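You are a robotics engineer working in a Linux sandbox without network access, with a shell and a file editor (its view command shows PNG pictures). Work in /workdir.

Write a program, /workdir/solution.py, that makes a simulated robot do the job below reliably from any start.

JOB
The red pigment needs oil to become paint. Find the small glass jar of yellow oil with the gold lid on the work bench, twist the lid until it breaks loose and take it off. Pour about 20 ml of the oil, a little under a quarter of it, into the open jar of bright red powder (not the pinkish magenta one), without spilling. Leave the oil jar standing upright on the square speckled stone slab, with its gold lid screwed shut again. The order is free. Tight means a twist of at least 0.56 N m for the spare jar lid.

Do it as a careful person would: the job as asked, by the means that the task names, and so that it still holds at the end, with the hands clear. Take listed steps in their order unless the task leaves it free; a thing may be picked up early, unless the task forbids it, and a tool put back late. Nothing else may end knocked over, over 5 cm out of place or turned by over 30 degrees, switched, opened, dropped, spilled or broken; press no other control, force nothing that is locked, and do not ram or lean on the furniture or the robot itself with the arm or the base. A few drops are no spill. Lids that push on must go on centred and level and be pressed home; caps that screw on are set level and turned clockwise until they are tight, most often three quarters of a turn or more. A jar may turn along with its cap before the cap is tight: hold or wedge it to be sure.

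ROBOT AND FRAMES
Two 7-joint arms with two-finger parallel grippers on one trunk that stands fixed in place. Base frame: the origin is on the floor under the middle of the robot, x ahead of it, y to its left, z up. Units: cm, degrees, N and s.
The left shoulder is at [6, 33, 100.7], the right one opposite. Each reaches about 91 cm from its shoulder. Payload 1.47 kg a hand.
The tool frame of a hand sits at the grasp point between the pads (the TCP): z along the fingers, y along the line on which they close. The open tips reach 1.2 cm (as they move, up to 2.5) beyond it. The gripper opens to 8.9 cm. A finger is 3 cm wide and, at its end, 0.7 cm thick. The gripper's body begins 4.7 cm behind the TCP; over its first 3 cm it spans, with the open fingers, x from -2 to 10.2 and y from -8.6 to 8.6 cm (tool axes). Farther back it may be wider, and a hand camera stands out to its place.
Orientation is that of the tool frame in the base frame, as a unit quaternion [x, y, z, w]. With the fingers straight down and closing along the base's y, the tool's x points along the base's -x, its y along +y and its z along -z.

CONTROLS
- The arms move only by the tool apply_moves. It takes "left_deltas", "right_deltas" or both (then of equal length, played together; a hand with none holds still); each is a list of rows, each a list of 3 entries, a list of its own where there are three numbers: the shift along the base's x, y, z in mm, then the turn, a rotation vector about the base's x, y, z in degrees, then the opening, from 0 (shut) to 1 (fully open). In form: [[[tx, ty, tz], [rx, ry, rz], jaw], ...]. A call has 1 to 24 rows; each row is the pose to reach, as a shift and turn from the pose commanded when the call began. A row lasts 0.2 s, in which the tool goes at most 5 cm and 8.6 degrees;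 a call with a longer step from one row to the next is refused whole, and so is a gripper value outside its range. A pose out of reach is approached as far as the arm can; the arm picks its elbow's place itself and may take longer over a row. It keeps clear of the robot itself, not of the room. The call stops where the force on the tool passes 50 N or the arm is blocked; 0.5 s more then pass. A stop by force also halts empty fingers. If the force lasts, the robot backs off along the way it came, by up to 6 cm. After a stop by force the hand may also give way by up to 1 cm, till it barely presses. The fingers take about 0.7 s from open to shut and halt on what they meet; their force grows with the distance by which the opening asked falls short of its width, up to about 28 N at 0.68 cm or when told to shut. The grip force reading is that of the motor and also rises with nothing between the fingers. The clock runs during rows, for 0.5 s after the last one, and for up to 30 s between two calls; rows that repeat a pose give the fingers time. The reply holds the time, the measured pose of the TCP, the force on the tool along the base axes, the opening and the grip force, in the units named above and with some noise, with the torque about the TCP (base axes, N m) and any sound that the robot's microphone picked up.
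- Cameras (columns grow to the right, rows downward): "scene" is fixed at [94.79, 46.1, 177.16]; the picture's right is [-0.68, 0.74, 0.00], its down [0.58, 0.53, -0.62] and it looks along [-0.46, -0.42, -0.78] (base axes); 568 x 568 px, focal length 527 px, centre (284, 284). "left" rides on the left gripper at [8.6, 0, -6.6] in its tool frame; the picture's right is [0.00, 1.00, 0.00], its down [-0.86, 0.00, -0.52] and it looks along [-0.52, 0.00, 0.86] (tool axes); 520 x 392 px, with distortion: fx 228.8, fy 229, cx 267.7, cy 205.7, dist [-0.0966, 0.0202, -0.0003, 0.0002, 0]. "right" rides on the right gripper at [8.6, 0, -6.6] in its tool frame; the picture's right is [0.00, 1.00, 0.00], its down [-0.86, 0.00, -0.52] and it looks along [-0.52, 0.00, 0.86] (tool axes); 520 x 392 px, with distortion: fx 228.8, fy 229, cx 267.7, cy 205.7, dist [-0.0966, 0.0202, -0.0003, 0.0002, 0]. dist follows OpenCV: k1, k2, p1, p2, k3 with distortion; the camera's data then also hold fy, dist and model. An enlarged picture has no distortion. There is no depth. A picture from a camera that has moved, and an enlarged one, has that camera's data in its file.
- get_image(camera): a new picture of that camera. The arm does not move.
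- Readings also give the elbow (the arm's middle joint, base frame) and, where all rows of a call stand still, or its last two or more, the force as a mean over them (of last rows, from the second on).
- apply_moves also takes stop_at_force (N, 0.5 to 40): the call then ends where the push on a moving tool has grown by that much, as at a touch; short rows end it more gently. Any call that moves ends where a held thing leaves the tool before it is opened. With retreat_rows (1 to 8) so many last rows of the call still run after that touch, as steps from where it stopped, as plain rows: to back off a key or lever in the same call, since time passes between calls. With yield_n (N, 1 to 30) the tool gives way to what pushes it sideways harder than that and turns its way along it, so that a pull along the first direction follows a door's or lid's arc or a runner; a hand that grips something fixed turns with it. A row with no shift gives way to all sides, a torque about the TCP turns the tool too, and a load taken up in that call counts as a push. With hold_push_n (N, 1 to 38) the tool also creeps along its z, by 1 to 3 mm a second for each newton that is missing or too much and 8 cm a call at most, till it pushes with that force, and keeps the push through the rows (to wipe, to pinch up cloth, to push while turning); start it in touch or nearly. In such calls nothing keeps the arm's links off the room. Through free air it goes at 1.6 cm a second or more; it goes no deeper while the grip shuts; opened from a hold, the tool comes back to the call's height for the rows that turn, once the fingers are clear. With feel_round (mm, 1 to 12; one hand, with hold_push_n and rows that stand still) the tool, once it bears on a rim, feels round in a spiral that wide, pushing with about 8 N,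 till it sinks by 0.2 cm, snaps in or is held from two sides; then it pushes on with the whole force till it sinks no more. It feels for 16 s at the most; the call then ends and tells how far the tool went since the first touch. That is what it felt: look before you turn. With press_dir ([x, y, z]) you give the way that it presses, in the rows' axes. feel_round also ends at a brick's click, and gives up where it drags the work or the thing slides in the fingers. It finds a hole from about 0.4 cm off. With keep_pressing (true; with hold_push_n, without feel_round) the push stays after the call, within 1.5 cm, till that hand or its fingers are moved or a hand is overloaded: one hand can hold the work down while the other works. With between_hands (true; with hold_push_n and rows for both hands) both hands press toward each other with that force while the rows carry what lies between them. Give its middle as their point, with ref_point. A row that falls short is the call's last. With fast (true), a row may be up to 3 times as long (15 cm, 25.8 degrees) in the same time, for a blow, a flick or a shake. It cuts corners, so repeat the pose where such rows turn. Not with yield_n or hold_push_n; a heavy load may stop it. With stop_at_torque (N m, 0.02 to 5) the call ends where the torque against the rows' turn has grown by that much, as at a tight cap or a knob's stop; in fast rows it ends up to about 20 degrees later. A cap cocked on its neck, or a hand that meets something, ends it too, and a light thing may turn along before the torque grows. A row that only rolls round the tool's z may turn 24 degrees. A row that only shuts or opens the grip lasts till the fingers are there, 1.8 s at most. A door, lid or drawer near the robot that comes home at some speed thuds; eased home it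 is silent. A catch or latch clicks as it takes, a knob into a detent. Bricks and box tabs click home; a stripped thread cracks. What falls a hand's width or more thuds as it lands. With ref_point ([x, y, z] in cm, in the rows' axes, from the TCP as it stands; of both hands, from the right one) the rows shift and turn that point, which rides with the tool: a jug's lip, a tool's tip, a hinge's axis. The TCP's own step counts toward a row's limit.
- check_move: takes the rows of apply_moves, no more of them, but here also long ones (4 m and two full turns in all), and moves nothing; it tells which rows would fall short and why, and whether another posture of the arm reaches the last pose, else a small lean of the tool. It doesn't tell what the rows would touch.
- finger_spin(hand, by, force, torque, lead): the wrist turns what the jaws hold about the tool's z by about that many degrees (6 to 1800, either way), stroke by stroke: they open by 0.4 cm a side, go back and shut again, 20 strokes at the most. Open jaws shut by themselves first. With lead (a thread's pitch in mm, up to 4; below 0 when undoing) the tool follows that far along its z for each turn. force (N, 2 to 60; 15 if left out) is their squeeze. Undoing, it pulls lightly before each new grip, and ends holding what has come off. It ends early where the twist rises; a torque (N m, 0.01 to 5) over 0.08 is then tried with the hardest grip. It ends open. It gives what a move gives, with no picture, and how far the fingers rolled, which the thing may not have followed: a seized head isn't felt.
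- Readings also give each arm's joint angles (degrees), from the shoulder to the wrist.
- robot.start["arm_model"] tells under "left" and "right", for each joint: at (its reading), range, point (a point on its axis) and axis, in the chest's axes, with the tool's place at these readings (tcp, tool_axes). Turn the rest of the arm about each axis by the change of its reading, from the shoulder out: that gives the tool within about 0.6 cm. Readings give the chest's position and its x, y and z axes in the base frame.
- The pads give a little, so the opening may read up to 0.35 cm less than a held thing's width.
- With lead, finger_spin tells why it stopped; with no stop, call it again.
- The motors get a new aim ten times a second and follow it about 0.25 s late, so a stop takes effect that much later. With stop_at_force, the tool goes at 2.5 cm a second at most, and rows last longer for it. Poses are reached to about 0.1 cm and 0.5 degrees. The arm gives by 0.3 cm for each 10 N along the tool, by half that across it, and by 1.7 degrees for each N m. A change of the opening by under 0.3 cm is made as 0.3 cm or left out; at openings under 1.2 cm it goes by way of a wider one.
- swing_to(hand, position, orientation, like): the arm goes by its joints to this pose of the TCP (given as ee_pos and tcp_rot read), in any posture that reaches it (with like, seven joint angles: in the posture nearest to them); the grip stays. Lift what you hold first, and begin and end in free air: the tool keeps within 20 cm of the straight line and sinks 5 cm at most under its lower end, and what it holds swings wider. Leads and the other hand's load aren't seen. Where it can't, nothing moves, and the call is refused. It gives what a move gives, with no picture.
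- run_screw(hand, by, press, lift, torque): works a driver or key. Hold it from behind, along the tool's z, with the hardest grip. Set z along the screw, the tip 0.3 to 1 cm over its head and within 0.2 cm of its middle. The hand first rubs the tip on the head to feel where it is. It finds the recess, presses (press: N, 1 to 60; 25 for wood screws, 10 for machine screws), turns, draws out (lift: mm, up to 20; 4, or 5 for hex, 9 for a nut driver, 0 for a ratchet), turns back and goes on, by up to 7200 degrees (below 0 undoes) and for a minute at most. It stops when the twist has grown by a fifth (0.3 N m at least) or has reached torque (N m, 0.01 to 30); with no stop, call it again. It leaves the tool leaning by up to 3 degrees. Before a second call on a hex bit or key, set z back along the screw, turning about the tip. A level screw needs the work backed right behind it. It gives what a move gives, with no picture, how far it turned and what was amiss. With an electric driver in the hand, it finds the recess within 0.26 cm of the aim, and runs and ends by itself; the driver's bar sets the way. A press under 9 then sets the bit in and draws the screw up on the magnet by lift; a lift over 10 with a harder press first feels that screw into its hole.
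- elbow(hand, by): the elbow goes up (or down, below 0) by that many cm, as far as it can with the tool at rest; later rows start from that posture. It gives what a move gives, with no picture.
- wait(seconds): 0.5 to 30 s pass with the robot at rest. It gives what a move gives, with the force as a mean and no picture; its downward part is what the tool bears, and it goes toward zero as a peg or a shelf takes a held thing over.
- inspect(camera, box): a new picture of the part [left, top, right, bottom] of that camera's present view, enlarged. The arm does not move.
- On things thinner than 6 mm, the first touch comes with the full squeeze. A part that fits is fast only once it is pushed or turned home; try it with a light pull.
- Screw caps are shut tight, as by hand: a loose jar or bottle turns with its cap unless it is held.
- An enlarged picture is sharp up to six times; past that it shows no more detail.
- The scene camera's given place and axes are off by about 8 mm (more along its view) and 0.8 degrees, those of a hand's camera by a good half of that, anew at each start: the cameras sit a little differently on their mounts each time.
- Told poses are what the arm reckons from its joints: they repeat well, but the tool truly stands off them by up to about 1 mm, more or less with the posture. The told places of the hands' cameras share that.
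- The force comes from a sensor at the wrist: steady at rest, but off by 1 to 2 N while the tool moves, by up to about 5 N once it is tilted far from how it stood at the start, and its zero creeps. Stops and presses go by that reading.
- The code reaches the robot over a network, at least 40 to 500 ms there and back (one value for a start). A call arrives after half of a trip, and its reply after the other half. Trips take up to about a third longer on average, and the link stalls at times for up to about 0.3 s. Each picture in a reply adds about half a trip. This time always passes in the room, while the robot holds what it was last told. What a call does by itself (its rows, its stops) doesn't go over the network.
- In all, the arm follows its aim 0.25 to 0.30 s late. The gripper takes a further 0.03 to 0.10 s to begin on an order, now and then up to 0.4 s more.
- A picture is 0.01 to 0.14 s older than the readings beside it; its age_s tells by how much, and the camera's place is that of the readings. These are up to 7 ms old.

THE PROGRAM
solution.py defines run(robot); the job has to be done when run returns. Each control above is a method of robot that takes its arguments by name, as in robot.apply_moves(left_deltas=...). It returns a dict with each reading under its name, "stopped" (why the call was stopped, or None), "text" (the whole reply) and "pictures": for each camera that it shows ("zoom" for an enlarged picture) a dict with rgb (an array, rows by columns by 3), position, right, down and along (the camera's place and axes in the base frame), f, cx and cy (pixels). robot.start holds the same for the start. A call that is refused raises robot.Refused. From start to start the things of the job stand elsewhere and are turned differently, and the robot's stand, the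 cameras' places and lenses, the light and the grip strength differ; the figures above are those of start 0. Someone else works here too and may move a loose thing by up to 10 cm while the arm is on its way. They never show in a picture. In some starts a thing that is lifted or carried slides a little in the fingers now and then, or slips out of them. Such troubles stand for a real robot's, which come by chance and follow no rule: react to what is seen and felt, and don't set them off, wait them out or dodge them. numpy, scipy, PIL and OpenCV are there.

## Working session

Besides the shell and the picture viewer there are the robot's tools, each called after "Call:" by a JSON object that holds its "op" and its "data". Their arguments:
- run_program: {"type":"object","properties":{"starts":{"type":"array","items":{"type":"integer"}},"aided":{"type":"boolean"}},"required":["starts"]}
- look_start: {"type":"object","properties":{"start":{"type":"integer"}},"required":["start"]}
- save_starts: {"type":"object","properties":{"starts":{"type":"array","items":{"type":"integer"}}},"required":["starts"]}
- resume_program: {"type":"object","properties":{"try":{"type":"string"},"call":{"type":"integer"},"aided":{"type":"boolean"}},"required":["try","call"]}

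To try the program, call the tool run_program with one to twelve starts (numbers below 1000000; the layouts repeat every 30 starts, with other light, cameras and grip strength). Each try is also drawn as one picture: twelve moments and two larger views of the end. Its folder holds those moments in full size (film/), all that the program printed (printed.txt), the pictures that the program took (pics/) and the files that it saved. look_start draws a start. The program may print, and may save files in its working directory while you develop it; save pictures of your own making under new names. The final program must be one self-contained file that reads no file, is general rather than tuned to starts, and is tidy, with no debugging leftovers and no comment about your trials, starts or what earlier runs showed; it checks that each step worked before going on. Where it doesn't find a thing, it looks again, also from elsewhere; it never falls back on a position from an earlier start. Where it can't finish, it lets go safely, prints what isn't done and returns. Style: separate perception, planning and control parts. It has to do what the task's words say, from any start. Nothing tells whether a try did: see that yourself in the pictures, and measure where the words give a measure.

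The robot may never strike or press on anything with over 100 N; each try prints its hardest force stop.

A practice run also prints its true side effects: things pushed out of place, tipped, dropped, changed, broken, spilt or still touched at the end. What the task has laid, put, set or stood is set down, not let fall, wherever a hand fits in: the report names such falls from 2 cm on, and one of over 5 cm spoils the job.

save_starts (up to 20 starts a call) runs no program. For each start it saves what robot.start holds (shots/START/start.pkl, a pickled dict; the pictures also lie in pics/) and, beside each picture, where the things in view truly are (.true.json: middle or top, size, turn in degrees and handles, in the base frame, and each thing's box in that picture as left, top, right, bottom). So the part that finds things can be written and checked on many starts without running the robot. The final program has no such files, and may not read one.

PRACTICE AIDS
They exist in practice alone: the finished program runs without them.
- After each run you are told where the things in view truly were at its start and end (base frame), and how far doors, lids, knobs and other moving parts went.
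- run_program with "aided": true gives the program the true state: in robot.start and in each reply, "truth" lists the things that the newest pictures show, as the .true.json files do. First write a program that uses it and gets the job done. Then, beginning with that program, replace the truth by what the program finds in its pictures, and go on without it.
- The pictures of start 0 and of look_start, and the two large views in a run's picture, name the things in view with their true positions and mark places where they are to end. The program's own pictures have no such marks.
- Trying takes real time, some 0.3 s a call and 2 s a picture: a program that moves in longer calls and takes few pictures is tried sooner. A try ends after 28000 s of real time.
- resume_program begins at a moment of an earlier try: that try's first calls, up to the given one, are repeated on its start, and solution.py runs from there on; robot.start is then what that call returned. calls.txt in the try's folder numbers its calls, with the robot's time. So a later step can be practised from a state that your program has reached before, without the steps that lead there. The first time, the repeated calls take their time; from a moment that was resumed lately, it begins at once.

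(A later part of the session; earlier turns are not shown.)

```bash
cd /workdir && wc -l src/*.py && cat src/a_head.py src/b_see.py
```

```text
   88 src/a_head.py
  239 src/b_see.py
  221 src/c_fit.py
  172 src/d_plan.py
  146 src/e_hand.py
  858 src/f_job.py
 1724 total
"""Open the oil jar, pour 20 ml into the red pigment, shut the jar and stand it on the slab.

The right hand holds the jar from the side and pours; the left hand works the lid.
Units are cm, degrees, N and N m; positions are in the robot's base frame.
"""
from collections import namedtuple
from itertools import islice, product

import cv2
import numpy as np
from scipy import ndimage
from scipy.spatial.transform import Rotation

# ======================================================================================
# Measures of the things
# ======================================================================================

BENCH_Z = 86.0
SLAB_SIDE = 20.0
SLAB_Z = BENCH_Z + 2.0

JAR_RADIUS = 3.35
JAR_BORE = 3.08                 # inner radius of the oil jar's body
JAR_HEIGHT = 8.6
LID_RADIUS = 3.05
LID_HALF = 0.52                 # half of the lid's own height
LID_HEIGHT = 8.25               # middle of the shut lid over the jar's foot
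ML_PER_CM = np.pi * JAR_BORE ** 2

RED_RADIUS = 4.15
RED_HEIGHT = 11.5

DOSE_ML = 20.0
TIGHT_NM = 0.56

UP = np.array([0.0, 0.0, 1.0])


# ======================================================================================
# Geometry
# ======================================================================================

def heading(azimuth):
    """The level unit vector at this azimuth."""
    return np.array([np.cos(np.radians(azimuth)), np.sin(np.radians(azimuth)), 0.0])


def azimuth_of(vector):
    return np.degrees(np.arctan2(vector[1], vector[0]))


def at(place, z):
    """The point at height z over a place."""
    return np.array([place[0], place[1], z], float)


def gap(a, b):
    """The level distance between two places."""
    return float(np.hypot(a[0] - b[0], a[1] - b[1]))


def turn(vector):
    """The matrix of a rotation vector in degrees."""
    return Rotation.from_rotvec(vector, degrees=True).as_matrix()


def rotation_vector(matrix):
    return Rotation.from_matrix(matrix).as_rotvec(degrees=True)


def lean(axis):
    """The angle between a unit vector and the vertical."""
    return float(np.degrees(np.arccos(np.clip(axis[2], -1, 1))))


def tool_axes(azimuth, pitch):
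    """Fingers towards the azimuth and pitched down; the camera is above or beyond them."""
    ahead, pitch = heading(azimuth), np.radians(pitch)
    x = ahead * np.sin(pitch) + UP * np.cos(pitch)
    z = ahead * np.cos(pitch) - UP * np.sin(pitch)
    return np.column_stack([x, np.cross(z, x), z])


def ramp(value, zero, one):
    """0 at `zero`, 1 at `one`, straight between them and flat beyond."""
    return np.clip((value - zero) / (one - zero), 0, 1)


# ======================================================================================
# Perception: pictures and colours
# ======================================================================================

class Camera:
    """Where a picture was taken from, with a correction of the camera's seat on its mount."""

    def __init__(self, picture, mount=np.zeros(6)):
        told = np.column_stack([picture["right"], picture["down"], picture["along"]])
        self.origin = np.asarray(picture["position"]) + told @ mount[:3]
        self.axes = told @ turn(mount[3:])
        self.focal = np.array([picture["f"], picture.get("fy", picture["f"])])
        self.middle = np.array([picture["cx"], picture["cy"]])
        self.dist = picture.get("dist", np.zeros(5))

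    def project(self, points):
        local = (np.asarray(points) - self.origin) @ self.axes
        depth = np.maximum(local[..., 2], 1e-3)
        x, y = np.clip(local[..., 0] / depth, -9, 9), np.clip(local[..., 1] / depth, -9, 9)
        k1, k2, p1, p2, k3 = self.dist
        r2 = x * x + y * y
        gain = np.maximum(1 + r2 * (k1 + r2 * (k2 + r2 * k3)), 0.5)
        u = x * gain + 2 * p1 * x * y + p2 * (r2 + 2 * x * x)
        v = y * gain + 2 * p2 * x * y + p1 * (r2 + 2 * y * y)
        return self.middle + self.focal * np.stack([u, v], -1)

    def pixels_per_cm(self, point):
        return self.focal[0] / np.linalg.norm(point - self.origin)


def sample(image, pixels):
    """The image's values at a 2-D array of pixels; NaN beyond its border."""
    pixels = pixels.astype(np.float32)
    return cv2.remap(image.astype(np.float32), pixels[..., 0], pixels[..., 1], cv2.INTER_LINEAR,
                     borderMode=cv2.BORDER_CONSTANT, borderValue=(np.nan,) * 4)


def balanced(picture):
    """The picture's colours, scaled so that the pale bench top is (1, 1, 1)."""
    image = np.asarray(picture["rgb"], np.float32)
    pixels = image[::4, ::4].reshape(-1, 3)
    pale = pixels[pixels.min(1) > 0.68 * pixels.max(1)]
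    unclipped = pale[pale.max(1) < 250]
    if len(unclipped) < 20:
        return image / 200
    brightness = unclipped.sum(1)
    cast = np.median(unclipped[brightness >= np.percentile(brightness, 55)], 0)
    return image / cast * cast.sum() / np.percentile(pale.sum(1), 77)


def goldness(colours):
    r, g, b = np.moveaxis(colours, -1, 0)
    hue = (g - b) / np.maximum(r - b, 1e-3)
    return ramp(abs(hue - 0.745), 0.14, 0.08) * ramp((r - b) / np.maximum(r, 1e-3), 0.25, 0.42)


def redness(colours):
    """Bright red; magenta has more blue in it and is left out."""
    r, g, b = np.moveaxis(colours, -1, 0)
    hue = (b - g) / np.maximum(r - g, 1e-3)
    return (ramp(abs(hue - 0.1), 0.17, 0.1) * ramp((r - g) / np.maximum(r, 1e-3), 0.25, 0.5)
            * ramp(r, 0.3, 0.5))


# ======================================================================================
# Perception: finding things on a plan of the bench
# ======================================================================================

CELL = 0.4
PLAN = np.stack(np.meshgrid(np.arange(14, 102, CELL), np.arange(-82, 66, CELL), indexing="ij"), -1)


class Slab(namedtuple("Slab", "centre yaw")):
    def outside(self, places):
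        """How far the places lie outside the slab's square; below 0 on the slab."""
        offsets = np.asarray(places)[..., :2] - self.centre
        sides = np.array([heading(self.yaw), heading(self.yaw + 90)])[:, :2]
        return abs(offsets @ sides.T).max(-1) - SLAB_SIDE / 2


class Sight:
    """A picture that can be laid on level planes over the bench."""

    def __init__(self, picture, mount=np.zeros(6)):
        self.camera = Camera(picture, mount)
        self.colours = balanced(picture)
        if "dist" in picture:       # the last rows of a hand's picture show the gripper itself
            self.colours[-len(self.colours) // 11:] = 0

    def plan(self, z):
        points = np.dstack([PLAN, np.full(PLAN.shape[:2], z)])
        return np.nan_to_num(sample(self.colours, self.camera.project(points)))


def mean_over(plan, inside):
    """For each cell, the plan's mean over the offsets (dx, dy) for which inside() holds."""
    dx, dy = np.mgrid[-48:49, -48:49] * CELL
    kernel = inside(dx, dy).astype(np.float32)
    return cv2.filter2D(plan.astype(np.float32), -1, kernel / kernel.sum(),
                        borderType=cv2.BORDER_CONSTANT)


def ring(inner, outer):
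    return lambda dx, dy: (np.hypot(dx, dy) >= inner) & (np.hypot(dx, dy) <= outer)


def square(inner, outer, yaw):
    """The band between two squares with these half sides."""
    c, s, _ = heading(yaw)

    def inside(dx, dy):
        reach = np.maximum(abs(c * dx + s * dy), abs(c * dy - s * dx))
        return (reach >= inner) & (reach <= outer)
    return inside


def around(place, radius):
    """The cells of the plan within this distance of a place."""
    return np.linalg.norm(PLAN - place[:2], axis=-1) < radius


def best_place(scores, least, where):
    """Where the score plans of several sights agree best, and how well; None if too poorly."""
    slack = 2 * round(1.2 / CELL) + 1
    total = sum(np.maximum(ndimage.maximum_filter(score, slack), 0) ** 2 for score in scores) * where
    if total.max() < least ** 2:
        return None, 0.0
    close = around(PLAN.reshape(-1, 2)[np.argmax(total)], 3)
    weight = sum(np.maximum(score, 0) ** 6 for score in scores) * close
    weight = np.maximum(weight - weight.max() / 2, 0)
    return np.tensordot(weight, PLAN, 2) / weight.sum(), float(total.max())


def find_lid(sights, z, where=True):
    """The place of a gold disc of the lid's size with its middle at height z, or None."""
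    scores = []
    for sight in sights:
        colours = sight.plan(z + 0.4)
        gold = goldness(colours) * ramp(colours[..., 0], 0.45, 0.6)
        scores.append(mean_over(gold, ring(1.5, 2.8)) - 1.3 * mean_over(gold, ring(3.7, 4.7)))
    return best_place(scores, 0.65, where)[0]


def find_red_jar(sights, where=True):
    """The place of an upright column of bright red powder, or None."""
    scores = []
    for sight in sights:
        red = sum(redness(sight.plan(BENCH_Z + height)) for height in (1.5, 4.0, 6.5)) / 3
        scores.append(mean_over(red, ring(0, 3.6)))
    return best_place(scores, 0.55, where)[0]


def grain(colours):
    """How speckled each part of a plan is."""
    detail = np.abs(colours - cv2.GaussianBlur(colours, (0, 0), 2)).mean(-1)
    return cv2.medianBlur(detail, 5)


def find_slab(sights, where=True):
    """The square of warm-tinted, speckled stone, or None."""
    stones = []
    for sight in sights:
        colours = sight.plan(SLAB_Z)
        r, g, b = np.moveaxis(cv2.GaussianBlur(colours, (0, 0), 1.5), -1, 0)
        stones.append(ramp(r - g, 0.01, 0.03) * ramp(r - b, 0.3, 0.2) * ramp(g, 0.45, 0.6)
                      * ramp(g, 1.02, 0.94) * ramp(grain(colours), 0.006, 0.011))
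    half, best, best_score = SLAB_SIDE / 2, None, 0.0
    for yaw in range(-45, 45, 6):
        scores = [mean_over(stone, square(0, half, yaw))
                  - mean_over(stone, square(half + 0.6, half + 3, yaw)) for stone in stones]
        centre, score = best_place(scores, 0.45, where)
        if score > best_score:
            best, best_score = Slab(centre, yaw), score
    return best


def bare(sight, z):
    """The cells at height z through which this sight sees nothing but bare bench."""
    colours = sight.plan(z)
    smooth = cv2.GaussianBlur(colours, (0, 0), 0.8)
    level = smooth.mean(-1)
    return (np.ptp(smooth, axis=-1) < 0.11 * level) & (level > 0.68) & (grain(colours) < 0.024)


def bench_top(floor):
    """The bench's cells: those that bare cells enclose, behind its straight front edge."""
    def edge(yaw):
        depths = np.maximum(np.rint(PLAN @ heading(yaw)[:2] / CELL), 0).astype(int)
        counts = np.bincount(depths.ravel(), floor.ravel())[None]
        step = (ahead_mean(counts, 0, 8) - ahead_mean(counts, -9, -1))[0]
        return step.max(), depths >= np.argmax(step)

    floor = floor & max(map(edge, range(-20, 21)), key=lambda found: found[0])[1]
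    top = np.zeros(floor.shape, np.uint8)
    cv2.fillConvexPoly(top, cv2.convexHull(cv2.findNonZero(floor.astype(np.uint8))), 1)
    return top > 0


class Clutter:
    """How far each place is from the bench's edge or any thing on it, and from tall things.

    The oil jar and the slab are left out. Each new look clears more of what was hidden.
    """

    def __init__(self):
        self._floor = np.zeros(PLAN.shape[:2], bool)
        self._low = self._floor.copy()
        self._to_any = self._to_tall = None

    def update(self, sights, oil_jar, red_jar, slab):
        for sight in sights:
            self._floor |= bare(sight, BENCH_Z)
            self._low |= bare(sight, BENCH_Z + 3) | bare(sight, BENCH_Z + 6)
        self._floor |= around(oil_jar, JAR_RADIUS + 3)
        if slab is not None:
            self._floor |= slab.outside(PLAN) < 2.5
        floor = ndimage.binary_closing(self._floor)
        parts, _ = ndimage.label(floor)
        floor = parts == 1 + np.argmax(np.bincount(parts.ravel())[1:])
        top = bench_top(floor)
        tall = ndimage.binary_erosion(top, iterations=3) & ~floor & ~self._low
        tall = ndimage.binary_opening(tall, iterations=3)
        if red_jar is not None:
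            tall |= around(red_jar, RED_RADIUS)
        self._to_any = ndimage.distance_transform_edt(floor & top & ~tall) * CELL
        self._to_tall = ndimage.distance_transform_edt(~tall) * CELL

    @staticmethod
    def _look_up(distances, places):
        cells = (np.atleast_2d(places)[:, :2] - PLAN[0, 0]) / CELL
        return ndimage.map_coordinates(distances, cells.T, order=1, mode="nearest")

    def to_anything(self, places):
        return self._look_up(self._to_any, places)

    def to_tall(self, places):
        return self._look_up(self._to_tall, places)
```

```bash
cd /workdir && cat src/c_fit.py
```

```text
# ======================================================================================
# Perception: exact places from outlines
# ======================================================================================

def gold_edge(colours):
    """Along lines that run outwards over an outline: how sharply gold ends at each step."""
    r, g, b = np.moveaxis(colours, -1, 0)
    return -np.gradient((r + g) / 2 - b, axis=1) * ahead_mean(goldness(colours), -8, -3)


def red_edge(colours):
    r, g, _ = np.moveaxis(colours, -1, 0)
    return -np.gradient(r - g, axis=1) * ahead_mean(redness(colours), -10, -4)


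def glass_edge(colours):
    """The outermost of the thin lines that a glass rim shows."""
    slope = np.minimum(abs(np.gradient(colours.mean(-1), axis=1)), 0.08)
    return slope - 1.5 * ahead_mean(slope, 5, 14)


def ahead_mean(lines, first, last):
    """At each step of the lines, the mean over the steps from first to last further out."""
    steps = np.arange(lines.shape[1])[:, None] + np.arange(first, last + 1)
    return lines[:, np.clip(steps, 0, lines.shape[1] - 1)].mean(-1)


# A body of revolution: its rings (radius, height), the cue for its outline, the least strength
# of that cue, the scatter of the outline in cm, and whether only its far side stands out.
Shape = namedtuple("Shape", "rings edge least scatter far_side")
LID = Shape([(3.015, -0.52), (3.015, 0.28), (2.84, 0.47)], gold_edge, 0.012, 0.0, False)
RIM = Shape([(2.76, -0.22)], glass_edge, 0.008, 0.0, True)
POWDER = Shape([(3.8, 6.5), (3.6, 7.6)], red_edge, 0.012, 0.15, False)

# How far a thing may be from where it is expected: along x, y, z (cm), about x, y (degrees).
STANDING = (2.0, 2.0, 0.04, 0.05, 0.05)
ANY_HEIGHT = (2.0, 2.0, 6.0, 0.05, 0.05)
LYING = (2.0, 2.0, 0.1, 0.05, 0.05)
IN_FINGERS = (0.8, 0.1, 1.0, 0.3, 5.0)
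ON_NECK = (0.3, 0.3, 0.5, 4.0, 4.0)
FILLED = (3.0, 3.0, 0.15, 0.05, 0.05)

Fit = namedtuple("Fit", "centre axis support")


def outline(camera, shape, centre, axes, count=100):
    """Evenly spaced points of the shape's outline, in its own frame, and their outward normals."""
    angles = np.linspace(0, 2 * np.pi, 90, endpoint=False)
    points = np.vstack([np.column_stack([radius * np.cos(angles), radius * np.sin(angles),
                                         np.full(len(angles), z)]) for radius, z in shape.rings])
    pixels = camera.project(centre + points @ axes.T)
    hull = cv2.convexHull(pixels.astype(np.float32), returnPoints=False)[:, 0]
    hull = np.append(hull, hull[0])
    sides = np.diff(pixels[hull], axis=0)
    lengths = np.maximum(np.linalg.norm(sides, axis=1), 1e-6)
    way = np.append(0, np.cumsum(lengths))
    stations = np.linspace(0, way[-1], count, endpoint=False)
    chosen = np.column_stack([np.interp(stations, way, column) for column in points[hull].T])
    tangents = (sides / lengths[:, None])[np.searchsorted(way, stations, "right") - 1]
    normals = tangents[:, ::-1] * [1, -1]
    if shape.far_side:
        away = ((centre - camera.origin) @ axes)[:2]
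        keep = chosen[:, :2] @ away > -0.35 * shape.rings[0][0] * np.linalg.norm(away)
        chosen, normals = chosen[keep], normals[keep]
    return chosen, normals


def find_edges(colours, shape, pixels, normals, reach):
    """How far out along each normal the outline lies (pixels), and where it was seen at all.

    All points vote on one shift and growth of the outline, so that stray edges are passed over.
    """
    steps = np.arange(-2 * round(1.7 * reach + 8), 2 * round(1.7 * reach + 8) + 1) / 2
    lines = sample(colours, pixels[:, None] + steps[:, None] * normals[:, None])
    strength = np.nan_to_num(shape.edge(lines))
    rows, middle = np.arange(len(pixels)), len(steps) // 2

    stride = max(reach / 10, 0.5)
    votes = ndimage.maximum_filter1d(np.clip(strength, -4 * shape.least, 4 * shape.least),
                                     2 * round(stride) + 1, axis=1)
    votes = ndimage.uniform_filter1d(votes, 3, axis=1)
    shifts = np.arange(-reach, reach + 1e-6, stride)
    trials = np.stack(np.meshgrid(shifts, shifts, shifts[abs(shifts) <= reach / 2]), -1)
    trials = trials.reshape(-1, 3)
    offsets = np.rint(2 * (trials[:, :2] @ normals.T + trials[:, 2:])).astype(int)
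    offsets = np.clip(middle + offsets, 0, len(steps) - 1)
    agreed = offsets[np.argmax(votes[rows, offsets].sum(1))]

    near = abs(np.arange(len(steps)) - agreed[:, None]) <= 3 + 4 * stride
    peak = np.clip(np.argmax(strength * near, axis=1), 1, len(steps) - 2)
    around = np.maximum(strength[rows[:, None], peak[:, None] + [-1, 0, 1]], 1e-9)
    return steps[peak] + around @ [-0.5, 0, 0.5] / around.sum(1), around[:, 1] > shape.least


def solve(residuals, state, mean, covariance, scatter):
    """Robust least squares under a Gaussian prior: the best state and its covariance."""
    prior = np.linalg.inv(covariance)
    for _ in range(6):
        errors = residuals(state)
        slopes = np.column_stack([(residuals(state + step) - errors) / 1e-4
                                  for step in np.eye(len(state)) * 1e-4])
        spread = max(scatter, 1.5 * np.median(abs(errors)))
        weights = 1 / (spread ** 2 + errors ** 2)
        information = slopes.T @ (weights[:, None] * slopes) + prior
        state = state - np.linalg.solve(information,
                                        slopes.T @ (weights * errors) + prior @ (state - mean))
    return state, np.linalg.inv(information)


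class Eye:
    """A hand camera. It learns its seat on the mount from looks at the jar from several sides.

    A fit's state is the mount's shift and turn (6), the thing's shift (3) and tilt (2), and a
    bias of the edges in the picture (1).
    """

    MOUNT_SPREAD = np.array([0.35, 0.35, 0.65, 0.35, 0.35, 0.35])
    WANDER = np.array([0.02, 0.02, 0.02, 0.03, 0.03, 0.03, 0.03, 0.03])

    def __init__(self):
        self.mount = np.zeros(6)
        self.jar = None
        self._covariance = np.diag(np.append(self.MOUNT_SPREAD, [1, 1]) ** 2)

    def forget_jar(self):
        """The jar has been touched: later looks no longer see it at the same place."""
        self.jar = None

    def jar_pinched(self, tcp, closing):
        """The fingers have shut on the jar and pushed it to the middle between them."""
        if self.jar is not None:
            across = np.append(np.zeros(6), closing[:2])
            keep = np.eye(8) - np.outer(across, across)
            self.jar = self.jar + closing[:2] * (closing[:2] @ (tcp[:2] - self.jar))
            self._covariance = keep @ self._covariance @ keep + np.outer(across, across) * 0.04 ** 2

    def fit(self, picture, shape, centre, axes=np.eye(3), spread=STANDING, reach=1.0):
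        """Fit the shape to the picture near its expected centre and axes."""
        mean = np.append(self.mount, np.zeros(6))
        return self._fit(picture, shape, centre, axes, reach, mean, self._prior(spread))[0]

    def locate_jar(self, picture, shape, centre):
        """Fit the lid or rim of the standing jar, and learn from how it fits the earlier looks."""
        mean, prior = np.append(self.mount, np.zeros(6)), self._prior(STANDING)
        fit, state, covariance = self._fit(picture, shape, centre, np.eye(3), 1.2, mean, prior)
        if fit.support < 0.5:
            return None
        if self.jar is not None:
            mean[6:8] = self.jar - fit.centre[:2]
            prior[:8, :8] = self._covariance + np.diag(self.WANDER ** 2)
            start = np.append(state[:6], np.zeros(6))
            linked = self._fit(picture, shape, at(fit.centre, centre[2]), np.eye(3), 0.2,
                               mean, prior, start)
            surprise = linked[1] - mean
            if surprise @ np.linalg.solve(prior, surprise) < 40 and linked[0].support > 0.5:
                fit, state, covariance = linked
        self.mount, self.jar, self._covariance = state[:6], fit.centre[:2], covariance[:8, :8]
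        return fit

    def _prior(self, spread):
        prior = np.diag(np.concatenate([np.zeros(6), spread, [0.3]]) ** 2)
        prior[:6, :6] = self._covariance[:6, :6]
        return prior

    @staticmethod
    def _fit(picture, shape, centre, axes, reach, mean, prior, state=None):
        def placed(state):
            return centre + axes @ state[6:9], axes @ turn([*state[9:11], 0])

        def residuals(state):
            middle, turned = placed(state)
            pixels = Camera(picture, state[:6]).project(middle + points[seen] @ turned.T)
            return ((pixels - edges[seen]) * normals[seen]).sum(1) + state[11] - 0.25

        colours = cv2.GaussianBlur(balanced(picture), (0, 0), 0.6)
        state = mean if state is None else state
        for share in (1, 0.3, 0.1):
            camera, (middle, turned) = Camera(picture, state[:6]), placed(state)
            scale = camera.pixels_per_cm(middle)
            points, normals = outline(camera, shape, middle, turned)
            pixels = camera.project(middle + points @ turned.T)
            offsets, seen = find_edges(colours, shape, pixels, normals,
                                       min(max(reach * share * scale, 2), 60))
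            if seen.sum() < 12:
                return Fit(centre, axes[:, 2], 0.0), mean, prior
            edges = pixels + offsets[:, None] * normals
            scatter = 0.5 + shape.scatter * scale
            state, covariance = solve(residuals, state, mean, prior, scatter)
        middle, turned = placed(state)
        support = np.sum(abs(residuals(state)) < 2 * scatter) / len(points)
        return Fit(middle, turned[:, 2], float(support)), state, covariance


def find_rim(eye, picture, place):
    """The fit of the open jar's rim, tried from many points round about a place, or None."""
    fits = [eye.fit(picture, RIM, at(place + shift, BENCH_Z + JAR_HEIGHT), reach=1.2)
            for shift in product(np.linspace(-4.5, 4.5, 7), repeat=2)]
    best = max(fits, key=lambda fit: fit.support)
    return best if best.support > 0.6 else None


def oil_level(picture, mount, jar):
    """The oil's height over the foot of the standing open jar, or None.

    It is read where the oil meets the far wall, which shows through the mouth.
    """
    camera = Camera(picture, mount)
    heights = np.arange(5.6, 1.2, -0.01)
    far = azimuth_of(at(jar, 0) - camera.origin)
    wall = np.array([at(jar, BENCH_Z) + JAR_BORE * heading(far + side)
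                     for side in np.linspace(-22, 22, 23)])
    lines = sample(balanced(picture), camera.project(wall[:, None] + heights[:, None] * UP))
    blue = ndimage.gaussian_filter1d(np.nan_to_num(np.median(lines[..., 2], axis=0)), 1.5)[None]
    step = (ahead_mean(blue, -45, -12) - ahead_mean(blue, 12, 45))[0]
    rough = int(np.argmax(step))
    near = abs(np.arange(len(heights)) - rough) < 20
    if step[rough] < 0.25:
        return None
    return float(heights[np.argmin(np.gradient(blue[0]) * near)])
```

```bash
cd /workdir && cat src/d_plan.py src/e_hand.py
```

```text
# ======================================================================================
# Planning
# ======================================================================================

SHOULDER = {"left": np.array([6.0, 33.0]), "right": np.array([6.0, -33.0])}
PARKED = {"left": (42.0, 30.0, 122.0), "right": (42.0, -32.0, 122.0)}
LOOKOUTS = [PARKED,
            {"left": (56.0, 16.0, 124.0), "right": (56.0, -20.0, 124.0)},
            {"left": (40.0, 44.0, 128.0), "right": (40.0, -46.0, 128.0)}]

# Joint angles near which the arms stay clear of their limits in each kind of grasp.
HOLD_POSTURE = [15, 0, 0, 150, 118, 62, -150]
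LID_POSTURE = [30, 15, 0, 75, 0, 88, 100]

TOP_PITCH, TOP_GRASP_HEIGHT = 75.0, 6.1                 # carrying the shut jar from above
HOLD_PITCH, HOLD_HEIGHT, HOLD_SHORT = 8.0, 4.7, 0.8     # holding it from the side
LID_GRASP_ABOVE = 1.55                                  # the TCP over the middle of the lid

# Where both hands can work on the jar, and from which sides the holder can come.
WORK_X, WORK_Y, WORK_AZIMUTHS = (42, 52), (-6, 6), (50, 55, 60, 65, 70)

AFTER_RUN = 0.07    # the thick oil sinks this much further when tipped again to the same tilt

Station = namedtuple("Station", "place azimuth")


def top_posture(name, azimuth):
    return [azimuth if name == "right" else -azimuth, 15, 0, 80, 0, 60, 0]


def shortfall(distances, wanted):
    return float(np.mean(np.maximum(wanted - distances, 0) ** 2))


def station_cost(station, clutter, slab):
    """How badly things crowd the jar and the holder's way to it; 0 if all is free."""
    way = station.place - np.outer(np.arange(0, 35, 3), heading(station.azimuth)[:2])
    cost = shortfall(clutter.to_tall(way).min(), 12.5)
    cost += shortfall(clutter.to_anything(station.place), 7)
    return cost + (0 if slab is None else shortfall(slab.outside(station.place), 8))


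def choose_station(jar, clutter, slab):
    """The best place to open the jar: where it stands, if that will do."""
    places = [np.array([x, y], float) for x in range(WORK_X[0], WORK_X[1] + 1, 2)
              for y in range(WORK_Y[0], WORK_Y[1] + 1, 2)]
    middle = np.mean(places, 0)
    if np.all(abs(jar - middle) < np.ptp(places, axis=0) / 2 + 1):
        places.append(jar)

    def cost(station):
        return (2 * station_cost(station, clutter, slab) + gap(station.place, middle)
                + 0.2 * abs(station.azimuth - 63) + (0 if station.place is jar else 12))
    return min((Station(place, azimuth) for place in places for azimuth in WORK_AZIMUTHS), key=cost)


def choose_side(jar, clutter, slab):
    """The station for a jar that stays where it is."""
    return min((Station(jar, azimuth) for azimuth in WORK_AZIMUTHS),
               key=lambda station: station_cost(station, clutter, slab)
               + 0.1 * abs(station.azimuth - 63))


def choose_top_azimuth(name, jar, clutter):
    """The way to turn the hand over the jar so that its open fingers clear the neighbours."""
    straight = azimuth_of(jar - SHOULDER[name])

    def cost(twist):
        flanks = jar + np.outer([-7.5, -5, 5, 7.5], heading(straight + twist + 90)[:2])
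        return shortfall(clutter.to_tall(flanks).min(), 3.5) + abs(twist) / 30
    return straight + min(range(-60, 61, 15), key=cost)


def carry_route(start, goal, clutter):
    """Places about 2 cm apart along a short way that keeps the hand clear of tall things."""
    def through(via):
        return np.vstack([np.linspace(a, b, int(gap(a, b) / 2) + 2)[1:]
                          for a, b in ((start, via), (via, goal))])

    def cost(via):
        crowding = np.maximum(9 - clutter.to_tall(through(via)), 0)
        return gap(start, via) + gap(via, goal) + np.sum(crowding ** 2)

    vias = [via for via in PLAN[::7, ::7].reshape(-1, 2)
            if gap(start, via) + gap(via, goal) < gap(start, goal) + 30]
    vias = [via for via, free in zip(vias, clutter.to_anything(vias)) if free > 3]
    return through(min([(start + goal) / 2] + vias, key=cost))


def lifting_places(station, red_jar, clutter, slab):
    """Where the held jar can go straight over bare bench; the nearest to the red jar first."""
    allowed = station_cost(station, clutter, slab) + 1

    def free(goal):
        way = np.linspace(station.place, goal, int(gap(station.place, goal) / 3) + 2)
        return all(station_cost(Station(place, station.azimuth), clutter, slab) < allowed
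                   for place in way[::-1])

    nearer = PLAN[::5, ::5][around(red_jar, gap(red_jar, station.place))[::5, ::5]]
    return filter(free, sorted(nearer, key=lambda place: gap(place, red_jar)))


def choose_lid_place(jar, azimuth, clutter, slab):
    """A bare, even spot for the lid, on the side of the jar that the holder does not need."""
    places = [jar + distance * heading(azimuth + side)[:2]
              for distance in range(18, 35, 2) for side in range(-18, 67, 6)]

    def cost(place):
        way = np.linspace(jar, place + (place - jar) / gap(place, jar) * 5, 12)
        crowding = shortfall(clutter.to_anything(place), 7)
        crowding += shortfall(clutter.to_tall(way).min(), 11)
        if slab is not None:
            outside = slab.outside(place)
            crowding += min(shortfall(outside, 9), 6 + 4 * shortfall(-outside, 5.5))
        return 2 * crowding + gap(place, jar) + 2 * max(12 - place[1], 0, 36 - place[0])
    return min(places, key=cost)


def within_reach(name, place, reach, slack):
    """The place, drawn towards the shoulder by up to `slack` where it lies beyond `reach`."""
    outwards = place - SHOULDER[name]
    distance = np.linalg.norm(outwards)
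    return place - outwards / distance * np.clip(distance - reach, 0, slack)


def holder_pose(jar, azimuth, back=0.0, raised=0.0):
    """The holder's TCP and axes when it grips the standing jar, or that far back and up."""
    return (at(jar, BENCH_Z + HOLD_HEIGHT + raised) - (HOLD_SHORT + back) * heading(azimuth),
            tool_axes(azimuth, HOLD_PITCH))


def level_left(tilt):
    """The level (upright) of the oil that stays in the jar when it is held at this tilt."""
    floor, lip_z, lip_radius, bulge, step = 0.45, 8.5, 2.45, 0.12, 0.02
    z, x = np.meshgrid(np.arange(floor + step / 2, lip_z, step), np.arange(-3.1, 3.1, step))
    radius = np.interp(z, [6.2, 6.8, 7.25], [JAR_BORE, 2.85, lip_radius])
    chord = 2 * np.sqrt(np.maximum(radius ** 2 - x ** 2, 0))
    cos, sin, _ = heading(tilt)
    below = z * cos - x * sin < lip_z * cos - lip_radius * sin + bulge
    return floor + np.sum(chord * below) * step ** 2 / ML_PER_CM


def tilt_for(level):
    """The tilt at which the oil runs out down to this level."""
    tilts = np.arange(90, 45, -2.5)
    return float(np.interp(level, [level_left(tilt) for tilt in tilts], tilts))


class Pour:
    """Poses of the holder that tip the jar about the hand's line, with its lip over the red jar."""

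    # Stages on the way in, as arguments of pose(). At LOOK the camera sees the whole red jar.
    UPRIGHT, LOOK, READY = (0.0, 4.0, 6.0), (45.0, 8.0, 6.0), (45.0, 7.0, 0.0)

    def __init__(self, red_jar, azimuth, mouth):
        """mouth is the middle of the oil jar's mouth in the holder's tool frame."""
        self.red_jar, self.azimuth, self.mouth = red_jar, azimuth, mouth

    def pose(self, tilt, raised=0.0, back=0.0):
        ahead, pouring = heading(self.azimuth), heading(self.azimuth - 90)
        upright = tool_axes(self.azimuth, HOLD_PITCH)
        axes = turn(ahead * tilt) @ upright
        lip = self.mouth + upright.T @ pouring * 2.6
        clearance = 4.2 + 0.12 * max(66 - tilt, 0) + raised
        aim = at(self.red_jar, BENCH_Z + RED_HEIGHT + clearance) - 0.7 * pouring - back * ahead
        return aim - axes @ lip, axes

    def path(self, first, last, rows):
        """Poses from one (tilt, raised, back) to another."""
        return [self.pose(*stage) for stage in np.linspace(first, last, rows + 1)[1:]]


# ======================================================================================
# Control: the hands
# ======================================================================================

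class Unfinished(Exception):
    """A step could not be done."""


class Link:
    """The robot, with its latest readings."""

    def __init__(self, robot):
        self.robot, self.readings = robot, robot.start

    def call(self, control, **arguments):
        try:
            reply = getattr(self.robot, control)(**arguments)
        except self.robot.Refused as refusal:
            raise Unfinished(f"{control} was refused: {refusal}") from refusal
        if "left_ee_pos" in reply:
            self.readings = reply
        return reply

    def picture(self, camera):
        return self.call("get_image", camera=camera)["pictures"][camera]

    def wait(self, seconds):
        self.call("wait", seconds=seconds)


class Hand:
    """One arm with its gripper and camera."""

    def __init__(self, link, name):
        self.link, self.name, self.eye = link, name, Eye()
        self.opening = 1.0

    def _read(self, what):
        return np.array(self.link.readings[f"{self.name}_{what}"], float)

    @property
    def position(self):
        return self._read("ee_pos")

    @property
    def axes(self):
        return Rotation.from_quat(self._read("tcp_rot")).as_matrix()

    @property
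    def width(self):
        return float(self._read("grip_width"))

    def holds(self, radius):
        """Whether the fingers are shut on something of this radius."""
        return self.opening == 0 and abs(self.width - 2 * radius) < 0.45

    def look(self):
        return self.link.picture(self.name)

    def zoom(self, picture, point, radius):
        """An enlarged picture of what lies within the radius of a point in the picture."""
        camera = Camera(picture, self.eye.mount)
        size = np.array(picture["rgb"].shape[1::-1])
        half = size / 2 * min(2 * radius * camera.pixels_per_cm(point) / size[1], 1)
        middle = np.clip(camera.project(point), half, size - half)
        box = [int(edge) for edge in (*(middle - half), *(middle + half))]
        return self.link.call("inspect", camera=self.name, box=box)["pictures"]["zoom"]

    def _rows(self, poses):
        position, axes = self.position, self.axes
        return {f"{self.name}_deltas": [
            [((p - position) * 10).tolist(), rotation_vector(a @ axes.T).tolist(), self.opening]
            for p, a in poses]}

    def reaches(self, poses):
        return "fall short" not in self.link.call("check_move", **self._rows(poses))["text"]

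    def try_follow(self, poses, **options):
        """Run through the poses, one row each. Returns why the hand stopped short, or None."""
        for first in range(0, len(poses), 24):
            reply = self.link.call("apply_moves", **self._rows(poses[first:first + 24]), **options)
            if reply["stopped"]:
                return reply["stopped"]
        position, axes = poses[-1]
        astray = np.linalg.norm(rotation_vector(axes @ self.axes.T))
        if "hold_push_n" not in options and (np.linalg.norm(position - self.position) > 1.5
                                             or astray > 6):
            return "the pose is out of reach"
        return None

    def follow(self, poses, **options):
        reason = self.try_follow(poses, **options)
        if reason:
            raise Unfinished(f"the {self.name} hand stopped short: {reason}")

    def line(self, position=None, axes=None, step=3.0, turn_step=7.0):
        """Poses along the straight way from here to a pose."""
        shift = np.zeros(3) if position is None else position - self.position
        swivel = np.zeros(3) if axes is None else rotation_vector(axes @ self.axes.T)
        rows = int(np.ceil(max(np.linalg.norm(shift) / step, np.linalg.norm(swivel) / turn_step, 1)))
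        return [(self.position + shift * k / rows, turn(swivel * k / rows) @ self.axes)
                for k in range(1, rows + 1)]

    def move(self, position=None, axes=None, step=3.0):
        self.follow(self.line(position, axes, step))

    def rise(self, height):
        self.move(self.position + height * UP)

    def feel(self, position, axes=None, force=5.0, step=0.5):
        """Go slowly towards a pose. Returns whether the hand met something on the way."""
        return bool(self.try_follow(self.line(position, axes, step), stop_at_force=force))

    def settle(self, position, axes):
        """Go to a pose and correct what the first move leaves over."""
        for _ in range(3):
            self.move(position, axes, step=1.5)
            if (np.linalg.norm(position - self.position) < 0.06
                    and np.linalg.norm(rotation_vector(axes @ self.axes.T)) < 0.4):
                break

    def swing(self, position, axes, posture):
        reply = self.link.call("swing_to", hand=self.name, position=position.tolist(),
                               orientation=Rotation.from_matrix(axes).as_quat().tolist(),
                               like=[float(angle) for angle in posture])
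        if reply["stopped"]:
            raise Unfinished(f"the {self.name} arm was stopped: {reply['stopped']}")

    def grip(self, opening):
        self.opening = opening
        self.try_follow(self.line())

    def park(self, places=PARKED):
        """Go high up, out of the other hand's way, with the camera looking down."""
        place = np.array(places[self.name])
        if self.position[2] < 112:
            self.try_follow(self.line(at(self.position, 113)))
        if np.linalg.norm(place - self.position) > 1:
            self.swing(place, tool_axes(0, 55), top_posture(self.name, 0))

    def level_frame(self):
        """Upright axes whose y is the line on which the fingers close."""
        closing = heading(azimuth_of(self.axes[:, 1]))
        return np.column_stack([np.cross(closing, UP), closing, UP])
```

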